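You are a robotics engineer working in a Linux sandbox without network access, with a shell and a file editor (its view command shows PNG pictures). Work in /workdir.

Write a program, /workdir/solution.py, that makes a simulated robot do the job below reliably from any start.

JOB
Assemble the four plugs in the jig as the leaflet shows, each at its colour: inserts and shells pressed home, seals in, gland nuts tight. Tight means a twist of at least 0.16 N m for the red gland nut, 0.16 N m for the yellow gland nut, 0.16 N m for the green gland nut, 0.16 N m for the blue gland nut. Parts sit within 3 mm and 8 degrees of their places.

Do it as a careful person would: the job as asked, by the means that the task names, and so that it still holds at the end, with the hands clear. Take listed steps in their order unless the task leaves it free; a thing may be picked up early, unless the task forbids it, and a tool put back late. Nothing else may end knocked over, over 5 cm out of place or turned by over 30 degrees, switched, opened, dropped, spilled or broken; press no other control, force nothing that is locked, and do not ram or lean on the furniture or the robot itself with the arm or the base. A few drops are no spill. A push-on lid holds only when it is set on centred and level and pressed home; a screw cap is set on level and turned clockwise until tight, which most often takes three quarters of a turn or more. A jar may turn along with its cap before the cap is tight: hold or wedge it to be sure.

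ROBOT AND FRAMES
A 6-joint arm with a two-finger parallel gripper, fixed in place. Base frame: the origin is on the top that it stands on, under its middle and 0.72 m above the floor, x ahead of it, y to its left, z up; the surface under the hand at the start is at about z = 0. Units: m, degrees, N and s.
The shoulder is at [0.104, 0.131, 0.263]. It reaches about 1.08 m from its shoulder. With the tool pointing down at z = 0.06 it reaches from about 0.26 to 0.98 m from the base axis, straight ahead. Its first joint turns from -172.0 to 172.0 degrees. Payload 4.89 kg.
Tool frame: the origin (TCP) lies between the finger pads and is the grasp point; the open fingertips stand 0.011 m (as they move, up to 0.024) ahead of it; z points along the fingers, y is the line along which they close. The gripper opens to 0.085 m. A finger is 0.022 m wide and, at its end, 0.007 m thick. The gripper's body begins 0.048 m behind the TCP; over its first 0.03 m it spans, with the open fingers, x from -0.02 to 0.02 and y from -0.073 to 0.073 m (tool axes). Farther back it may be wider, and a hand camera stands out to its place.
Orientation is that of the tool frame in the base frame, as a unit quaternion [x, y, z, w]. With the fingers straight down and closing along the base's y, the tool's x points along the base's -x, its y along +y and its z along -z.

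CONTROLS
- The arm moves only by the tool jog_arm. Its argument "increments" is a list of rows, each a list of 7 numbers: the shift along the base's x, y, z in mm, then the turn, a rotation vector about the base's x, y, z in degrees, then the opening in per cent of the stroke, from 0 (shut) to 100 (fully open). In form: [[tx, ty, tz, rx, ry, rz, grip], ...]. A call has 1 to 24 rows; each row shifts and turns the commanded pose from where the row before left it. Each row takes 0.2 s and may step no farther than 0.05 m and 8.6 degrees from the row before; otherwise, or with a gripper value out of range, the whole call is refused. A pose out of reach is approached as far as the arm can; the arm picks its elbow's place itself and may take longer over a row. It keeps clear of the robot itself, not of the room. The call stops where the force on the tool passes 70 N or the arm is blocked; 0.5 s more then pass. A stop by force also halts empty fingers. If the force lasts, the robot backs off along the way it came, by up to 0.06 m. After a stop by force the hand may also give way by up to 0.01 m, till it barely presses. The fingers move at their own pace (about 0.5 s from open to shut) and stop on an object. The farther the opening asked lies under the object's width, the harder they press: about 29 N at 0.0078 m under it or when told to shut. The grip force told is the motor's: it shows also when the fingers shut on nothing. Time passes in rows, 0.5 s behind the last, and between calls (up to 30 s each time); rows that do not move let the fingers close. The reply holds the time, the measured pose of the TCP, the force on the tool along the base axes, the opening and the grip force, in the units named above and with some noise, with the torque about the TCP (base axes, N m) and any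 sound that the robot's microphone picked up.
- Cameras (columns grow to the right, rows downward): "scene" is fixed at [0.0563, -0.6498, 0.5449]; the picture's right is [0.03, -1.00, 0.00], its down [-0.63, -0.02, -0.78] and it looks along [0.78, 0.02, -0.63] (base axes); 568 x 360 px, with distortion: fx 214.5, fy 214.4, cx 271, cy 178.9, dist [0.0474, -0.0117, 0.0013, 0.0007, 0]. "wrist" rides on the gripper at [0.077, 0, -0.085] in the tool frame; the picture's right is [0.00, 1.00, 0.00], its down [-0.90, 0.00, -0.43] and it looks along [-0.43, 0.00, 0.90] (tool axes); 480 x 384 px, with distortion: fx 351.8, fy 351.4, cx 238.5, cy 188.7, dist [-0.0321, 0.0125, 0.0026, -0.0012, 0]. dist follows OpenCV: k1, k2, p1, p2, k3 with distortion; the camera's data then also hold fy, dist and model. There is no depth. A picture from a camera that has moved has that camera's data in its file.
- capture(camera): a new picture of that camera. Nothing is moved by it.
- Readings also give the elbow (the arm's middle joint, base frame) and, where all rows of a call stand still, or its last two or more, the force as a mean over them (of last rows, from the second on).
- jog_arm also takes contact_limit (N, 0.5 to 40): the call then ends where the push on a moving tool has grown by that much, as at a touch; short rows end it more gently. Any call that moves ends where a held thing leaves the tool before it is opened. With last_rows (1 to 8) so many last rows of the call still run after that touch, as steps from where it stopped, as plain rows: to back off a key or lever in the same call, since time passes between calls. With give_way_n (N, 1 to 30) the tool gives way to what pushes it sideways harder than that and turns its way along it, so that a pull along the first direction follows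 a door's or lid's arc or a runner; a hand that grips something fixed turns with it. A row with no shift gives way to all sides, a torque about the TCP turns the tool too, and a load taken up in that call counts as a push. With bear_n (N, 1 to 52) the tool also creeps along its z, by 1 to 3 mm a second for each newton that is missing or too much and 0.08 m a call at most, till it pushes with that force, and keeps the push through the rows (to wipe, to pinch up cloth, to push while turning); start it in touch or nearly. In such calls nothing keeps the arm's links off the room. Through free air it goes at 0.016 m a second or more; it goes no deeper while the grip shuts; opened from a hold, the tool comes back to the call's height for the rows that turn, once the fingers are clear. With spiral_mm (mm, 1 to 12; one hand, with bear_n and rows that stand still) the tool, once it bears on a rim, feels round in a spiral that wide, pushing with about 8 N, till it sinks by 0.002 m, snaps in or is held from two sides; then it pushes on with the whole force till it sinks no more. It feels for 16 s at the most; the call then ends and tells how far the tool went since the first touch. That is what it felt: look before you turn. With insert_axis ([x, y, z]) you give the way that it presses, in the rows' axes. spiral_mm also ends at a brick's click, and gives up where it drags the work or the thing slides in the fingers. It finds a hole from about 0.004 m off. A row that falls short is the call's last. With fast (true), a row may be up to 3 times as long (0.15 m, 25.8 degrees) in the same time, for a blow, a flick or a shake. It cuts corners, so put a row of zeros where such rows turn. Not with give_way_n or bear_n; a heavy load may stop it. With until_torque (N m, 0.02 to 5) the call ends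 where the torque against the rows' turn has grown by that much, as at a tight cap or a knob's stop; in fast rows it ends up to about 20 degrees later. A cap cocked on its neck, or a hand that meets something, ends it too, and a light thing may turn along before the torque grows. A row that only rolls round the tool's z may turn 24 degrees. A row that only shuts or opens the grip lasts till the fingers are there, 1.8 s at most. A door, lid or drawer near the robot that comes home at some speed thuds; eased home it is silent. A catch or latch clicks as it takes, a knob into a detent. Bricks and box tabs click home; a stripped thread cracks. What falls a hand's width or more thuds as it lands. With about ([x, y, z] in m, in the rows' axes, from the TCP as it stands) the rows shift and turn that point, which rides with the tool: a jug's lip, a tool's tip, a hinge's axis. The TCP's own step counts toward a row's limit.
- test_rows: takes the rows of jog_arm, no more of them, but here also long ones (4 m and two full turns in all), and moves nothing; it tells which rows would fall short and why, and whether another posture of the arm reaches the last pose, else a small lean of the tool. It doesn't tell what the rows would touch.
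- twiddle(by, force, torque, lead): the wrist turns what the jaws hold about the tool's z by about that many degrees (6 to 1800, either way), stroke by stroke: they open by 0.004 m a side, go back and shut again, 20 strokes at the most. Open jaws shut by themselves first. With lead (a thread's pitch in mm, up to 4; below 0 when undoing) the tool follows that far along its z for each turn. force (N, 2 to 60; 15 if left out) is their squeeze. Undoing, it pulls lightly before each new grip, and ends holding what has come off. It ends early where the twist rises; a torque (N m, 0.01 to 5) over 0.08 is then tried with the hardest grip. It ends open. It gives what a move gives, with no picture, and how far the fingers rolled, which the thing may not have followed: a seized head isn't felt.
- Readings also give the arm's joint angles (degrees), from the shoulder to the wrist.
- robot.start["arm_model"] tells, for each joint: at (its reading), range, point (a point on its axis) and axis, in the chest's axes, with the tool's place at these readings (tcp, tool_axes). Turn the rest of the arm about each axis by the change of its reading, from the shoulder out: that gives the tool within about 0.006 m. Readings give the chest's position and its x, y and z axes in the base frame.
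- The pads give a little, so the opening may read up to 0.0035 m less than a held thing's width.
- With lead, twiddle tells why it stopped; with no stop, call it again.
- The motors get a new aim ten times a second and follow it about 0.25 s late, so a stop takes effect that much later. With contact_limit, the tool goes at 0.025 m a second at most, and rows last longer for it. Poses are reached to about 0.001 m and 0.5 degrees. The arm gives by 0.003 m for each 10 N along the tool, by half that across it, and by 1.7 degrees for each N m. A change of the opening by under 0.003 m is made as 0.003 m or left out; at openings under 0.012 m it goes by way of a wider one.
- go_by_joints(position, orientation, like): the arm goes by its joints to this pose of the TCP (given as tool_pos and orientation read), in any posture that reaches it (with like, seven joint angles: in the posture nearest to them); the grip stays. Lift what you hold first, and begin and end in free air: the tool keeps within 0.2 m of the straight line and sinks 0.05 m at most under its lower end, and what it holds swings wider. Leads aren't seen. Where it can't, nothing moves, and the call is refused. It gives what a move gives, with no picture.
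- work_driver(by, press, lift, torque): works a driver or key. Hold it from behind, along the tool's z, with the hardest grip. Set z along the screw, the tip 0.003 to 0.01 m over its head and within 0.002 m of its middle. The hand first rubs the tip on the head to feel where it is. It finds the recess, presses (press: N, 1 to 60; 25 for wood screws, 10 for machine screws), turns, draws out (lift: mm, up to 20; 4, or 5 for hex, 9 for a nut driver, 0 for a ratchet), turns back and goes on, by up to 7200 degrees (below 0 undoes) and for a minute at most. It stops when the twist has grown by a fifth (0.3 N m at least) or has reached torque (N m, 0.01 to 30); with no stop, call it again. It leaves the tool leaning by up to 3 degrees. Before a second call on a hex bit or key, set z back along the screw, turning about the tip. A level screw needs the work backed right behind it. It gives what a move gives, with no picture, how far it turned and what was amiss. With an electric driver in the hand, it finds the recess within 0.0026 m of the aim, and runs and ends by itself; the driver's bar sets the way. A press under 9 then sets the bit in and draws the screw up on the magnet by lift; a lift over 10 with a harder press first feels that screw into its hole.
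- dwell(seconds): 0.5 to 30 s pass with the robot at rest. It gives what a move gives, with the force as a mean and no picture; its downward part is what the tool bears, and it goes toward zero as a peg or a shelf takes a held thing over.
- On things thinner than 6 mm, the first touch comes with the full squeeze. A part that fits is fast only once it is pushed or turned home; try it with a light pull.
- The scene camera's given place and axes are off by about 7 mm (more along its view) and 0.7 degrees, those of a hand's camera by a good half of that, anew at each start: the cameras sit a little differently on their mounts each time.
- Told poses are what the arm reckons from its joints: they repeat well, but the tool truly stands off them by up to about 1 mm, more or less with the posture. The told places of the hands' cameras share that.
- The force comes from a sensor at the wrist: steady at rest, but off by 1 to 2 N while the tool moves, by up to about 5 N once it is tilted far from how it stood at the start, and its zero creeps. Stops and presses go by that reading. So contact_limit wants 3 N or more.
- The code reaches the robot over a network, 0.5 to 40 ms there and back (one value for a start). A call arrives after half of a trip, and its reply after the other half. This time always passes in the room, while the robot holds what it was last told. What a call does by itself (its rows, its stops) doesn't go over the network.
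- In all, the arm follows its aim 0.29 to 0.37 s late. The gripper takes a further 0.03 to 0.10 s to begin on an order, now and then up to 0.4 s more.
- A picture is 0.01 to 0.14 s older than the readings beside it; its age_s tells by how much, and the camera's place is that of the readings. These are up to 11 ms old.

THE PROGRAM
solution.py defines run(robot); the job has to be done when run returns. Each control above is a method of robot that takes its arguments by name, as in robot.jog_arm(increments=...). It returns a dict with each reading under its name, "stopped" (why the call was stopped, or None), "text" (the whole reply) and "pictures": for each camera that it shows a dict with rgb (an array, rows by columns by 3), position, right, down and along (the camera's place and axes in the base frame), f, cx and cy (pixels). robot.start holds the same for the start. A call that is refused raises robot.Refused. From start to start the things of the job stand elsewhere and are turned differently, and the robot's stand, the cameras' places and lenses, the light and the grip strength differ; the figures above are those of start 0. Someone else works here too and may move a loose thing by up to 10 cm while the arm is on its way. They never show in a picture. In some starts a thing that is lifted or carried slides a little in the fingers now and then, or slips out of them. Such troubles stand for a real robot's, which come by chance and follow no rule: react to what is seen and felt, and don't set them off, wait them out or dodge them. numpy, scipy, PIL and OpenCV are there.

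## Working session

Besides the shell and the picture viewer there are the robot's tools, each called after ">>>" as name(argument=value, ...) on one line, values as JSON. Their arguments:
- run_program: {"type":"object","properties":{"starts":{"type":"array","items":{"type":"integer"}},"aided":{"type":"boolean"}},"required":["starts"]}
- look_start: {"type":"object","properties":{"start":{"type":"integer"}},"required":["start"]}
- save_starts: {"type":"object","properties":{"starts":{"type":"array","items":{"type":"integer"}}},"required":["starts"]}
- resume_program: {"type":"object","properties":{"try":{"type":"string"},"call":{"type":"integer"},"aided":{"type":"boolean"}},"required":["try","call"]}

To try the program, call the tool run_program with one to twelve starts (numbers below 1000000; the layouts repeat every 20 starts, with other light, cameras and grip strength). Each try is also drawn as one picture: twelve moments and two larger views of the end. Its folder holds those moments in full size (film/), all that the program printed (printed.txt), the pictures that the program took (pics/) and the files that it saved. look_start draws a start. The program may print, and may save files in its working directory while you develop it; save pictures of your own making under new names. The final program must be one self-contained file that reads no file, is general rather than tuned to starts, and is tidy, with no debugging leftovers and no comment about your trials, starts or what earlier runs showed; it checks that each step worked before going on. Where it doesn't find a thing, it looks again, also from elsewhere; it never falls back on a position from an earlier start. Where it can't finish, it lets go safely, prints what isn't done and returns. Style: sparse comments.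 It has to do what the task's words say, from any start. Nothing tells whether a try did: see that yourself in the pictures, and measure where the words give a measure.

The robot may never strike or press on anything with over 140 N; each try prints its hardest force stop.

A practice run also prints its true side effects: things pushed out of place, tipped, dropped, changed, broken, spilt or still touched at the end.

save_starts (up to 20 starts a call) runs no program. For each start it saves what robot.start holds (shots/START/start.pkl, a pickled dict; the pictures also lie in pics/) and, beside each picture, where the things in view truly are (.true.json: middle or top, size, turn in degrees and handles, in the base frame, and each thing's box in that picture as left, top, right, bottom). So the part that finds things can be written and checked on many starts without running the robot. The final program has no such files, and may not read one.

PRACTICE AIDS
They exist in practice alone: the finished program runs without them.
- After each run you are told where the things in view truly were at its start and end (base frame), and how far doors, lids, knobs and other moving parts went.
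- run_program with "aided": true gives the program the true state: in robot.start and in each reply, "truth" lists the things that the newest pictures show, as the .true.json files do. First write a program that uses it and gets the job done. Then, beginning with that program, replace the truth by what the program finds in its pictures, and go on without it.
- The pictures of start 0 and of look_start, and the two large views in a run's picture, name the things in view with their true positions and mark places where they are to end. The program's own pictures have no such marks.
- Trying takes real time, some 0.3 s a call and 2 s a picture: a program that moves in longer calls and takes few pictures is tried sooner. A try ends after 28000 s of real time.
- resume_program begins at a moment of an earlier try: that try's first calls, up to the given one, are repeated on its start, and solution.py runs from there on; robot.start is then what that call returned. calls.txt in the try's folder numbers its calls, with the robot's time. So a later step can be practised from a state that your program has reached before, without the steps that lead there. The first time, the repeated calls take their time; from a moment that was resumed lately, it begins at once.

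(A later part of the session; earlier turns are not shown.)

>>> run_program(starts=[242,243,244,245,246,247,248,249])

```text
start 242: the program ran to its end; ended at 1117 s after 939 calls; force stops 0; side effects: none; picture: runs/059_start242/film.png
truly, at the start (base frame, m): cord seal middle [0.271, -0.775, 0.009], turned 21.0 degrees; cord seal middle [0.458, -0.844, 0.009], turned -110.0 degrees; red pin insert middle [0.281, -0.192, 0.027], turned -94.0 degrees; red plug shell middle [0.1, -0.726, 0.022], turned 53.0 degrees; red gland nut middle [0.384, -0.236, 0.011], turned -99.0 degrees; yellow pin insert middle [0.215, -0.187, 0.027], turned -94.0 degrees; yellow plug shell middle [0.281, -0.895, 0.022], turned -96.0 degrees; yellow gland nut middle [0.349, -0.352, 0.011], turned 37.0 degrees; green pin insert middle [0.276, -0.257, 0.027], turned -94.0 degrees; green plug shell middle [0.106, -0.653, 0.022], turned 88.0 degrees; green gland nut middle [0.46, -0.296, 0.011], turned -179.0 degrees; blue pin insert middle [0.243, -0.334, 0.018], turned 175.0 degrees; blue plug shell middle [0.274, -0.718, 0.022], turned -50.0 degrees; blue gland nut middle [0.435, -0.208, 0.011], turned -174.0 degrees; slotted block middle [0.246, -0.222, 0.012], turned -94.0 degrees; grey lead middle [0.375, -0.024, 0.003]
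truly, at the end (base frame, m): cord seal middle [0.21, -0.41, 0.075], turned 134.0 degrees; cord seal middle [0.211, -0.483, 0.076], turned 23.0 degrees; cord seal middle [0.21, -0.557, 0.075], turned 47.0 degrees; cord seal middle [0.21, -0.631, 0.076], turned -126.0 degrees; red plug shell middle [0.21, -0.41, 0.052], turned 68.0 degrees; red gland nut middle [0.21, -0.41, 0.076], turned -134.0 degrees; yellow pin insert middle [0.21, -0.483, 0.029], turned -90.0 degrees; yellow plug shell middle [0.21, -0.483, 0.053], turned -137.0 degrees; yellow gland nut middle [0.21, -0.483, 0.077], turned -44.0 degrees; green pin insert middle [0.21, -0.557, 0.029], turned -90.0 degrees; green plug shell middle [0.21, -0.557, 0.052], turned 103.0 degrees; green gland nut middle [0.21, -0.557, 0.077], turned 75.0 degrees; blue plug shell middle [0.21, -0.631, 0.053], turned -50.0 degrees; blue gland nut middle [0.21, -0.631, 0.077], turned 36.0 degrees; plug leaflet middle [0.511, -0.55, 0.133], turned -87.0 degrees; slotted block middle [0.246, -0.222, 0.012], turned -94.0 degrees
Trouble: the green gland nut has moved.
Trouble: the green gland nut is not where it was.
red plug: assembled
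yellow plug: assembled
green plug: assembled
blue plug: assembled

start 243: the program ran to its end; ended at 1073 s after 869 calls; force stops 0; side effects: none; picture: runs/059_start243/film.png
truly, at the start (base frame, m): cord seal middle [0.373, -0.79, 0.009], turned 169.0 degrees; cord seal middle [0.366, -0.828, 0.009], turned 92.0 degrees; cord seal middle [0.322, -0.943, 0.009], turned -98.0 degrees; red pin insert middle [0.293, -0.263, 0.027], turned -91.0 degrees; red plug shell middle [0.269, -0.775, 0.022], turned -168.0 degrees; red gland nut middle [0.415, -0.3, 0.011], turned 146.0 degrees; yellow pin insert middle [0.265, -0.179, 0.022], turned -106.0 degrees; yellow plug shell middle [0.249, -0.861, 0.022], turned 142.0 degrees; yellow gland nut middle [0.363, -0.416, 0.011], turned -117.0 degrees; green pin insert middle [0.282, -0.362, 0.026], turned -179.0 degrees; green plug shell middle [0.139, -0.754, 0.022], turned 42.0 degrees; green gland nut middle [0.352, -0.294, 0.011], turned -2.0 degrees; blue pin insert middle [0.225, -0.328, 0.027], turned -91.0 degrees; blue plug shell middle [0.351, -0.671, 0.022], turned 22.0 degrees; blue gland nut middle [0.464, -0.232, 0.011], turned 116.0 degrees; plug leaflet middle [0.554, -0.537, 0.133], turned -91.0 degrees
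truly, at the end (base frame, m): cord seal middle [0.26, -0.459, 0.075], turned 156.0 degrees; cord seal middle [0.26, -0.533, 0.075], turned 123.0 degrees; cord seal middle [0.26, -0.607, 0.075], turned 46.0 degrees; cord seal middle [0.26, -0.681, 0.076], turned -100.0 degrees; red plug shell middle [0.26, -0.459, 0.052], turned -139.0 degrees; red gland nut middle [0.26, -0.459, 0.077], turned 81.0 degrees; yellow pin insert middle [0.26, -0.533, 0.029], turned -91.0 degrees; yellow plug shell middle [0.26, -0.533, 0.052], turned 111.0 degrees; yellow gland nut middle [0.26, -0.533, 0.077], turned -149.0 degrees; green pin insert middle [0.26, -0.607, 0.029], turned 90.0 degrees; green plug shell middle [0.26, -0.607, 0.052], turned 87.0 degrees; green gland nut middle [0.26, -0.607, 0.077], turned 33.0 degrees; blue plug shell middle [0.26, -0.681, 0.053], turned -8.0 degrees; blue gland nut middle [0.26, -0.681, 0.077], turned 135.0 degrees; plug leaflet middle [0.554, -0.537, 0.133], turned -91.0 degrees; slotted block middle [0.259, -0.295, 0.012], turned -91.0 degrees
red plug: assembled
yellow plug: assembled
green plug: assembled
blue plug: assembled

start 244: the program ran to its end; ended at 1147 s after 943 calls; force stops 0; side effects: none; picture: runs/059_start244/film.png
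truly, at the start (base frame, m): cord seal middle [0.41, -0.36, 0.009], turned -46.0 degrees; cord seal middle [0.153, -0.275, 0.009], turned 39.0 degrees; cord seal middle [0.177, -0.402, 0.009], turned -94.0 degrees; red pin insert middle [0.694, -0.296, 0.027], turned 160.0 degrees; red plug shell middle [0.222, -0.063, 0.022], turned -178.0 degrees; red gland nut middle [0.639, -0.395, 0.011], turned 170.0 degrees; yellow pin insert middle [0.787, -0.301, 0.022], turned -85.0 degrees; yellow plug shell middle [0.101, -0.292, 0.022], turned 170.0 degrees; yellow gland nut middle [0.585, -0.372, 0.011], turned -65.0 degrees; green pin insert middle [0.632, -0.273, 0.027], turned 160.0 degrees; green plug shell middle [0.339, -0.186, 0.022], turned 117.0 degrees; green gland nut middle [0.735, -0.425, 0.011], turned -53.0 degrees; blue pin insert middle [0.655, -0.211, 0.027], turned 160.0 degrees; blue plug shell middle [0.227, -0.343, 0.022], turned 16.0 degrees; blue gland nut middle [0.803, -0.41, 0.011], turned -55.0 degrees; slotted block middle [0.674, -0.253, 0.012], turned 160.0 degrees
truly, at the end (base frame, m): cord seal middle [0.541, -0.259, 0.075], turned -48.0 degrees; cord seal middle [0.393, -0.26, 0.075], turned 37.0 degrees; cord seal middle [0.467, -0.26, 0.076], turned -64.0 degrees; cord seal middle [0.319, -0.26, 0.076], turned -44.0 degrees; red plug shell middle [0.541, -0.26, 0.052], turned -164.0 degrees; red gland nut middle [0.541, -0.26, 0.077], turned 167.0 degrees; yellow pin insert middle [0.467, -0.26, 0.029], turned -179.0 degrees; yellow plug shell middle [0.467, -0.26, 0.053], turned -129.0 degrees; yellow gland nut middle [0.467, -0.26, 0.077], turned -120.0 degrees; green pin insert middle [0.393, -0.26, 0.029], turned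 -180.0 degrees; green plug shell middle [0.393, -0.26, 0.052], turned 147.0 degrees; green gland nut middle [0.393, -0.26, 0.076], turned -45.0 degrees; blue plug shell middle [0.319, -0.26, 0.053], turned 15.0 degrees; blue gland nut middle [0.319, -0.26, 0.077], turned 122.0 degrees; plug leaflet middle [0.389, -0.56, 0.133], turned -176.0 degrees; slotted block middle [0.674, -0.253, 0.012], turned 160.0 degrees
red plug: assembled
yellow plug: assembled
green plug: assembled
blue plug: assembled

start 245: the program ran to its end; ended at 1114 s after 903 calls; force stops 0; side effects: none; picture: runs/059_start245/film.png
truly, at the start (base frame, m): cord seal middle [0.849, -0.36, 0.009], turned 6.0 degrees; cord seal middle [0.835, -0.294, 0.009], turned 147.0 degrees; cord seal middle [0.943, -0.376, 0.009], turned 177.0 degrees; red pin insert middle [0.42, 0.019, 0.022], turned 74.0 degrees; red plug shell middle [0.766, -0.576, 0.022], turned 38.0 degrees; red gland nut middle [0.538, -0.009, 0.011], turned -52.0 degrees; yellow pin insert middle [0.286, -0.116, 0.022], turned 140.0 degrees; yellow plug shell middle [0.829, -0.52, 0.022], turned 133.0 degrees; yellow gland nut middle [0.583, -0.113, 0.011], turned -20.0 degrees; green pin insert middle [0.498, -0.153, 0.027], turned -24.0 degrees; green plug shell middle [0.774, -0.451, 0.022], turned -46.0 degrees; green gland nut middle [0.533, -0.088, 0.011], turned -35.0 degrees; blue pin insert middle [0.487, -0.25, 0.027], turned -125.0 degrees; blue plug shell middle [0.884, -0.421, 0.022], turned 165.0 degrees; blue gland nut middle [0.532, 0.081, 0.011], turned 116.0 degrees; slotted block middle [0.454, -0.169, 0.012], turned -24.0 degrees
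truly, at the end (base frame, m): cord seal middle [0.632, -0.264, 0.075], turned -41.0 degrees; cord seal middle [0.579, -0.211, 0.076], turned 133.0 degrees; cord seal middle [0.684, -0.316, 0.075], turned 127.0 degrees; cord seal middle [0.736, -0.369, 0.076], turned -175.0 degrees; red plug shell middle [0.579, -0.211, 0.053], turned 83.0 degrees; red gland nut middle [0.579, -0.211, 0.077], turned -129.0 degrees; yellow pin insert middle [0.631, -0.264, 0.029], turned 135.0 degrees; yellow plug shell middle [0.631, -0.264, 0.052], turned 164.0 degrees; yellow gland nut middle [0.631, -0.264, 0.077], turned -65.0 degrees; green pin insert middle [0.684, -0.316, 0.029], turned -46.0 degrees; green plug shell middle [0.684, -0.316, 0.052], turned -75.0 degrees; green gland nut middle [0.684, -0.316, 0.077], turned -61.0 degrees; blue plug shell middle [0.736, -0.368, 0.053], turned 150.0 degrees; blue gland nut middle [0.736, -0.368, 0.077], turned -34.0 degrees; plug leaflet middle [0.832, -0.08, 0.133], turned -45.0 degrees; slotted block middle [0.454, -0.169, 0.012], turned -24.0 degrees
truly, parts that move: brown mailer left inner wall turns from 90 (shut) to 0 (open) degrees: 0 at the start, 0 to 0 on the way, 0 at the end
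red plug: assembled
yellow plug: assembled
green plug: assembled
blue plug: assembled

start 246: the program ran to its end; ended at 1037 s after 835 calls; force stops 0; side effects: none; picture: runs/059_start246/film.png
truly, at the start (base frame, m): cord seal middle [0.412, -0.745, 0.009], turned -70.0 degrees; cord seal middle [0.42, -0.695, 0.009], turned -71.0 degrees; cord seal middle [0.375, -0.858, 0.009], turned 97.0 degrees; cord seal middle [0.366, -0.812, 0.009], turned 167.0 degrees; red pin insert middle [0.25, -0.278, 0.027], turned -95.0 degrees; red plug shell middle [0.221, -0.89, 0.022], turned 126.0 degrees; red gland nut middle [0.491, -0.401, 0.011], turned -100.0 degrees; yellow pin insert middle [0.373, -0.222, 0.022], turned -142.0 degrees; yellow plug shell middle [0.374, -0.943, 0.022], turned 87.0 degrees; yellow gland nut middle [0.32, -0.367, 0.011], turned -29.0 degrees; green pin insert middle [0.263, -0.377, 0.026], turned -172.0 degrees; green plug shell middle [0.117, -0.658, 0.022], turned 149.0 degrees; green gland nut middle [0.42, -0.372, 0.011], turned -101.0 degrees; blue pin insert middle [0.179, -0.338, 0.027], turned -95.0 degrees; blue plug shell middle [0.306, -0.763, 0.022], turned 145.0 degrees; blue gland nut middle [0.599, -0.241, 0.011], turned -128.0 degrees
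truly, at the end (base frame, m): cord seal middle [0.259, -0.533, 0.075], turned -41.0 degrees; cord seal middle [0.26, -0.459, 0.075], turned -84.0 degrees; cord seal middle [0.261, -0.681, 0.076], turned 64.0 degrees; cord seal middle [0.26, -0.607, 0.075], turned -165.0 degrees; red plug shell middle [0.26, -0.459, 0.052], turned 157.0 degrees; red gland nut middle [0.26, -0.459, 0.076], turned -162.0 degrees; yellow pin insert middle [0.26, -0.533, 0.029], turned -90.0 degrees; yellow plug shell middle [0.26, -0.533, 0.052], turned 58.0 degrees; yellow gland nut middle [0.26, -0.533, 0.076], turned -74.0 degrees; green pin insert middle [0.26, -0.607, 0.029], turned -90.0 degrees; green plug shell middle [0.26, -0.607, 0.052], turned 150.0 degrees; green gland nut middle [0.26, -0.607, 0.076], turned 110.0 degrees; blue plug shell middle [0.26, -0.681, 0.053], turned 145.0 degrees; blue gland nut middle [0.26, -0.681, 0.077], turned 128.0 degrees; plug leaflet middle [0.565, -0.675, 0.133], turned -85.0 degrees; slotted block middle [0.214, -0.308, 0.012], turned -95.0 degrees
red plug: assembled
yellow plug: assembled
green plug: assembled
blue plug: assembled

start 247: the program ran to its end; ended at 1180 s after 932 calls; force stops 0; side effects: none; picture: runs/059_start247/film.png
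truly, at the start (base frame, m): cord seal middle [0.802, -0.313, 0.009], turned -160.0 degrees; cord seal middle [0.826, -0.455, 0.009], turned 132.0 degrees; red pin insert middle [0.455, 0.008, 0.022], turned -86.0 degrees; red plug shell middle [0.63, -0.562, 0.022], turned -12.0 degrees; red gland nut middle [0.542, 0.034, 0.011], turned 109.0 degrees; yellow pin insert middle [0.306, -0.111, 0.022], turned -47.0 degrees; yellow plug shell middle [0.889, -0.515, 0.022], turned -101.0 degrees; yellow gland nut middle [0.58, -0.064, 0.011], turned -176.0 degrees; green pin insert middle [0.495, -0.154, 0.027], turned -45.0 degrees; green plug shell middle [0.749, -0.543, 0.022], turned 22.0 degrees; green gland nut middle [0.586, 0.087, 0.011], turned -41.0 degrees; blue pin insert middle [0.448, -0.201, 0.027], turned -45.0 degrees; blue plug shell middle [0.859, -0.395, 0.022], turned -30.0 degrees; blue gland nut middle [0.641, 0.073, 0.011], turned 121.0 degrees; slotted block middle [0.448, -0.154, 0.012], turned -45.0 degrees
truly, at the end (base frame, m): cord seal middle [0.579, -0.211, 0.075], turned -133.0 degrees; cord seal middle [0.632, -0.263, 0.075], turned 86.0 degrees; cord seal middle [0.684, -0.316, 0.075], turned 78.0 degrees; cord seal middle [0.736, -0.368, 0.075], turned 153.0 degrees; red plug shell middle [0.579, -0.211, 0.052], turned -13.0 degrees; red gland nut middle [0.579, -0.211, 0.076], turned 18.0 degrees; yellow pin insert middle [0.632, -0.264, 0.029], turned -45.0 degrees; yellow plug shell middle [0.632, -0.264, 0.052], turned -118.0 degrees; yellow gland nut middle [0.632, -0.264, 0.077], turned 138.0 degrees; green pin insert middle [0.684, -0.316, 0.029], turned -44.0 degrees; green plug shell middle [0.684, -0.316, 0.052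], turned 52.0 degrees; green gland nut middle [0.684, -0.316, 0.077], turned -41.0 degrees; blue plug shell middle [0.736, -0.368, 0.052], turned -1.0 degrees; blue gland nut middle [0.736, -0.368, 0.077], turned 95.0 degrees; plug leaflet middle [0.855, -0.095, 0.133], turned -45.0 degrees; slotted block middle [0.448, -0.154, 0.012], turned -45.0 degrees
truly, parts that move: brown mailer left inner wall turns from 90 (shut) to 0 (open) degrees: 0 at the start, 0 to 0 on the way, 0 at the end
red plug: assembled
yellow plug: assembled
green plug: assembled
blue plug: assembled

start 248: the program ran to its end; ended at 1210 s after 997 calls; force stops 0; side effects: none; picture: runs/059_start248/film.png
truly, at the start (base frame, m): cord seal middle [0.332, -0.773, 0.009], turned -38.0 degrees; cord seal middle [0.486, -0.827, 0.009], turned -136.0 degrees; cord seal middle [0.481, -0.885, 0.009], turned -145.0 degrees; red pin insert middle [0.141, -0.248, 0.019], turned 41.0 degrees; red plug shell middle [0.103, -0.712, 0.022], turned -140.0 degrees; red gland nut middle [0.441, -0.274, 0.011], turned -86.0 degrees; yellow pin insert middle [0.133, -0.353, 0.027], turned -59.0 degrees; yellow plug shell middle [0.323, -0.845, 0.022], turned -95.0 degrees; yellow gland nut middle [0.411, -0.401, 0.011], turned -82.0 degrees; green pin insert middle [0.344, -0.381, 0.022], turned 36.0 degrees; green plug shell middle [0.227, -0.8, 0.022], turned -28.0 degrees; green gland nut middle [0.407, -0.339, 0.011], turned -110.0 degrees; blue pin insert middle [0.168, -0.41, 0.027], turned -59.0 degrees; blue plug shell middle [0.378, -0.684, 0.022], turned -11.0 degrees; blue gland nut middle [0.447, -0.178, 0.011], turned 154.0 degrees; grey lead middle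 [0.425, -0.074, 0.003]
truly, at the end (base frame, m): cord seal middle [0.26, -0.459, 0.076], turned 135.0 degrees; cord seal middle [0.26, -0.533, 0.075], turned -13.0 degrees; cord seal middle [0.26, -0.607, 0.076], turned -165.0 degrees; cord seal middle [0.26, -0.682, 0.075], turned 110.0 degrees; red plug shell middle [0.26, -0.459, 0.053], turned -94.0 degrees; red gland nut middle [0.26, -0.459, 0.077], turned 180.0 degrees; yellow pin insert middle [0.26, -0.533, 0.029], turned -89.0 degrees; yellow plug shell middle [0.26, -0.533, 0.052], turned -108.0 degrees; yellow gland nut middle [0.26, -0.533, 0.077], turned -156.0 degrees; green pin insert middle [0.26, -0.607, 0.029], turned 90.0 degrees; green plug shell middle [0.26, -0.607, 0.053], turned -43.0 degrees; green gland nut middle [0.26, -0.607, 0.077], turned 147.0 degrees; blue pin insert middle [0.26, -0.681, 0.029], turned -91.0 degrees; blue plug shell middle [0.26, -0.681, 0.052], turned -34.0 degrees; blue gland nut middle [0.26, -0.681, 0.076], turned 151.0 degrees; plug leaflet middle [0.559, -0.562, 0.133], turned -90.0 degrees
Trouble: the fingers did not close on the seal.
Trouble: the seal is not where it was.
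red plug: assembled
yellow plug: assembled
green plug: assembled
blue plug: assembled

start 249: the program ran to its end; ended at 1504 s after 1144 calls; force stops 0; side effects: none; picture: runs/059_start249/film.png
truly, at the start (base frame, m): cord seal middle [0.377, -0.626, 0.009], turned 83.0 degrees; cord seal middle [0.471, -0.816, 0.009], turned -83.0 degrees; cord seal middle [0.433, -0.882, 0.009], turned 9.0 degrees; cord seal middle [0.479, -0.943, 0.009], turned 172.0 degrees; red pin insert middle [0.256, -0.254, 0.027], turned -82.0 degrees; red plug shell middle [0.154, -0.899, 0.022], turned -63.0 degrees; red gland nut middle [0.368, -0.237, 0.011], turned -4.0 degrees; yellow pin insert middle [0.191, -0.263, 0.027], turned -82.0 degrees; yellow plug shell middle [0.256, -0.772, 0.022], turned -122.0 degrees; yellow gland nut middle [0.326, -0.411, 0.011], turned -79.0 degrees; green pin insert middle [0.354, -0.31, 0.019], turned -37.0 degrees; green plug shell middle [0.289, -0.879, 0.022], turned 105.0 degrees; green gland nut middle [0.356, -0.348, 0.011], turned -99.0 degrees; blue pin insert middle [0.249, -0.4, 0.019], turned 171.0 degrees; blue plug shell middle [0.351, -0.78, 0.022], turned 131.0 degrees; blue gland nut middle [0.429, -0.234, 0.011], turned -9.0 degrees
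truly, at the end (base frame, m): cord seal middle [0.26, -0.681, 0.075], turned 46.0 degrees; cord seal middle [0.26, -0.459, 0.075], turned 3.0 degrees; cord seal middle [0.26, -0.533, 0.075], turned -57.0 degrees; cord seal middle [0.26, -0.607, 0.076], turned 163.0 degrees; red plug shell middle [0.26, -0.459, 0.052], turned -123.0 degrees; red gland nut middle [0.26, -0.459, 0.077], turned -23.0 degrees; yellow pin insert middle [0.26, -0.533, 0.029], turned -90.0 degrees; yellow plug shell middle [0.26, -0.533, 0.052], turned -92.0 degrees; yellow gland nut middle [0.26, -0.533, 0.077], turned -108.0 degrees; green pin insert middle [0.26, -0.607, 0.029], turned -89.0 degrees; green plug shell middle [0.26, -0.607, 0.053], turned 126.0 degrees; green gland nut middle [0.26, -0.607, 0.077], turned 120.0 degrees; blue plug shell middle [0.26, -0.681, 0.053], turned 129.0 degrees; blue gland nut middle [0.26, -0.681, 0.077], turned -152.0 degrees; plug leaflet middle [0.539, -0.55, 0.133], turned -91.0 degrees; slotted block middle [0.228, -0.292, 0.012], turned -82.0 degrees
Trouble: could not lift the seal.
red plug: assembled
yellow plug: assembled
green plug: assembled
blue plug: assembled
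```

```bash
cd /workdir && cat tmp/src_wedge/85_wedged.py && ls src && wc -l src/*.py && cat exp.py | head -80
```

```text
# ---------------------------------------------------------------- freeing a wedged insert

BLOCK_RIM = (rot_z([0, 90, 180, 270]) @ grid([BLOCK_HALF], np.linspace(-BLOCK_HALF, BLOCK_HALF, 12), [3 - BLOCK_HEIGHT / 2]).T).transpose(0, 2, 1).reshape(-1, 3)
SLOT_MIDDLE = 33.0
BACKING_FORCE, WIGGLE, PIN_DEPTH = 7.0, 5.5, 20.0


class Corkscrew:
    """Backs the block against the jig, twists the insert out of it, sets it into its slot, and brings the block back."""

    def __init__(self, handler, part):
        self.handler, self.arm, self.bench, self.part = handler, handler.arm, handler.bench, part
        self.home = self.bench.block
        self.in_block = self.home.inverse() @ part.pose

    def berths(self):
        """Places where a face of the block far from the insert meets a side of the jig: (block pose, direction into the jig)."""
        jig = self.bench.jig
        for side, quarter in itertools.product(range(4), range(4)):
            (inward, across, _), (depth, span) = (jig.R @ rot_z(90 * side)).T, np.roll(JIG_HALF, side)
            R = jig.R @ rot_z(90 * quarter)
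            offset = R @ self.in_block.p
            for along in np.arange(-span, span + 1, span / round(span / 12)) if offset @ inward < -20 else ():
                centre = jig.p - (depth + BLOCK_HALF) * inward + (along - offset @ across) * across
                yield Pose(R, np.r_[centre[:2], self.home.p[2]]), inward

    def plan(self, tool):
        """The shortest free way to a berth, as poses of the block."""
        bench, grasp, options = self.bench, self.home.inverse() @ tool, []
        bench.carved[bench.covered(bench.boxes()[1:], 20)] = 0
        bench.put_block(None)
        for berth, inward in self.berths():
            way = straight(self.home, berth.shifted(-10 * inward), 10, 4)
            free = bench.clearance(np.array([pose.to_world(BLOCK_RIM) for pose in way[1:]]), self.part).min(initial=9)
            if free > 0 and bench.room(*stack([pose @ grasp for pose in way + [berth]]), hand_points(INSERT.width), self.part).min() > 0:
                options.append((len(way) - min(free, 9), [self.home] + way, berth, inward))
        bench.put_block(self.home)
        for _, way, berth, inward in sorted(options, key=first)[:5]:
            if self.arm.can_follow([pose @ grasp for pose in way + [berth]]):
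                return way, berth, inward
        raise Trouble(f"the {self.part} is wedged in the block, which has no free way to the jig")

    def twist_out(self, inward, rest):
        """The pins slide while they are twisted to and fro, and the block's weight then draws them out."""
        arm, pilot = self.arm, self.handler.pilot
        start, advance = arm.aim, 0.0
        pivot = start.to_world(pilot.in_hand.p)
        middle = wrap(bearing(inward) - bearing(start.R @ pilot.in_hand.R[:, 0]), 90)
        for rise in np.minimum(np.arange(1, 80), PIN_DEPTH + 3):
            advance += np.clip((BACKING_FORCE + (arm.load - rest)[:3] @ inward) / 8, -1, 1)
            if advance > 5 or not self.handler.is_holding():
                break
            turns = rot_z(middle + WIGGLE * np.array([1, 1, 0, -1, -1, 0] * 4))
            arm.follow([Pose(R @ start.R, pivot + R @ (start.p - pivot) + advance * inward + rise * UP) for R in turns])
        return Pose(arm.aim.R, pivot - arm.aim.R @ pilot.in_hand.p)

    def free(self, tool):
        arm, handler = self.arm, self.handler
        way, berth, inward = self.plan(tool)
        handler.close_on(self.part, tool)
        grasp, rest = self.home.inverse() @ arm.aim, arm.load
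        if not arm.follow([pose @ grasp for pose in way[1:]], contact_limit=8) or arm.line(arm.aim.shifted(25 * inward), 2, contact_limit=4):
            raise Trouble("the block did not come up against the jig")
        self.bench.put_block(berth)
        low = self.twist_out(inward, rest)
        into_slot = np.r_[SLOT_MIDDLE * np.sign(self.in_block.p[:2]) - self.in_block.p[:2], 0]
        for offset in SEARCH:
            arm.line(low.shifted(berth.R @ into_slot + offset + (PIN_DEPTH + 4) * UP), 10)
            if arm.lift(-PIN_DEPTH, 2, contact_limit=3):
                break
            arm.lift(5)
        else:
            raise Trouble(f"the {self.part} does not go into its slot")
        grasp = berth.inverse() @ arm.aim
        arm.follow([pose @ grasp for pose in way[::-1]], contact_limit=8)
        self.bench.put_block(self.home)
        handler.let_go(SAFE_HEIGHT)
10_head.py
15_hand.py
20_view.py
30_jig.py
40_parts.py
45_fit.py
50_bench.py
60_arm.py
70_stock.py
75_grasp.py
80_handling.py
90_job.py
  103 src/10_head.py
  119 src/15_hand.py
   95 src/20_view.py
   99 src/30_jig.py
  114 src/40_parts.py
  240 src/45_fit.py
  163 src/50_bench.py
  202 src/60_arm.py
  107 src/70_stock.py
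  131 src/75_grasp.py
  373 src/80_handling.py
  201 src/90_job.py
 1947 total
from base import *
np.set_printoptions(precision=1,suppress=True,linewidth=160)
LOG=open('log.txt','w')
def say(*a): print(*a,file=LOG,flush=True)
def tip(w): return (24.3-57.15+np.sqrt(57.15**2-((w-11)/2)**2))/1000
class A2(Arm):
    def __init__(s,robot,grip=100):
        super().__init__(robot); s.cp=s.p.copy(); s.cR=s.R; s.grip=grip; s.log=[]
    def jog(s,rows,**k):
        p0=s.cp.copy()
        r=super().jog(rows,**k)
        for x in rows: s.cp=s.cp+np.array(x[:3])/1000; s.cR=Rot.from_rotvec(x[3:6],degrees=True)*s.cR
        if r['stopped'] or 'bear_n' in k: s.cp=s.p.copy(); s.cR=s.R
        return r
    def move(s,p,R=None,grip=None,step=0.04,**k):
        if grip is not None: s.grip=grip
        R=s.cR if R is None else R
        d=np.array(p)-s.cp; w=(R*s.cR.inv()).as_rotvec(degrees=True)
        n=int(max(1,np.ceil(np.linalg.norm(d)/step),np.ceil(np.linalg.norm(w)/8)))
        rows=[list(d*1000/n)+list(w/n)+[s.grip]]*n
        for i in range(0,n,24):
            r=s.jog(rows[i:i+24],**k)
            if r['stopped']: break
        return r
    def rel(s,dz,**k): return s.move(s.cp+[0,0,dz/1000],**k)
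    def hold(s,n=2,grip=None,**k):
        if grip is not None: s.grip=grip
        return s.jog([[0,0,0,0,0,0,s.grip]]*n,**k)
    def show(s,tag):
        r=s.last; std=('time','tool_pos','orientation','force','wrist_torque','opening','grasp_force','joint angles','elbow','joints allow','chest','mean force')
        ex=[l for l in r['text'].split('\n') if not l.startswith(std)]
        say(tag,s.p*1000,np.round((s.R*Rdown(0).inv()).as_rotvec(degrees=True),1),'F',r['force'],'T',r['wrist_torque'],'op',round(r['opening']*1000,1),r['grasp_force'],'|',' / '.join(ex)[:260])
    def pic(s,tag,names=()):
        r={**s.last,**s.r.capture(camera='wrist')}; r['tag']=tag; s.log.append(r); pickle.dump(s.log,open('log.pkl','wb'))
        cv2.imwrite(f'p{len(s.log):02d}_{tag}.png',r['pictures']['wrist']['rgb'][:,:,::-1])
        for t in r.get('truth',[]):
            if any(n in t['name'] for n in names) and 'box' in t: say('   truth',t['name'],t['centre'],t['yaw'],t['tilt'],t['foot_top_z'])
        return r
```

```bash
cd /workdir && cat runs/057_start232/printed.txt | head; ls runs/057_start232 runs/057_start232/pics | head -40; grep -n -i "wedg" -r src | head -20
```

```text
Trouble: the yellow insert is wedged in the block.
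Trouble: the yellow insert is wedged in the block.
Trouble: the yellow insert is wedged in the block.
Trouble: the yellow insert is wedged in the block.
Trouble: the yellow insert is wedged in the block.
Trouble: the yellow insert is wedged in the block.
Trouble: the yellow insert is wedged in the block.
Trouble: the yellow insert is wedged in the block.
red plug: assembled
yellow plug: not done: insert, shell, seal, gland nut
runs/057_start232:
calls.txt
film
film.png
pics
printed.txt
solution.py

runs/057_start232/pics:
000_scene.json
000_scene.png
000_wrist.json
000_wrist.png
004_wrist.json
004_wrist.png
009_wrist.json
009_wrist.png
012_wrist.json
012_wrist.png
016_wrist.json
016_wrist.png
019_wrist.json
019_wrist.png
023_wrist.json
023_wrist.png
026_wrist.json
026_wrist.png
029_wrist.json
029_wrist.png
033_wrist.json
033_wrist.png
036_wrist.json
036_wrist.png
042_wrist.json
042_wrist.png
045_wrist.json
045_wrist.png
050_wrist.json
050_wrist.png
053_wrist.json
src/90_job.py:91:        if self.bench.is_wedged(part):
src/90_job.py:92:            raise Trouble(f"the {part} is wedged in the block")
src/80_handling.py:211:                # Asking for a little less than the slope has wedged the fingers to would make them open and shut again.
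src/50_bench.py:83:    def is_wedged(self, part):
```

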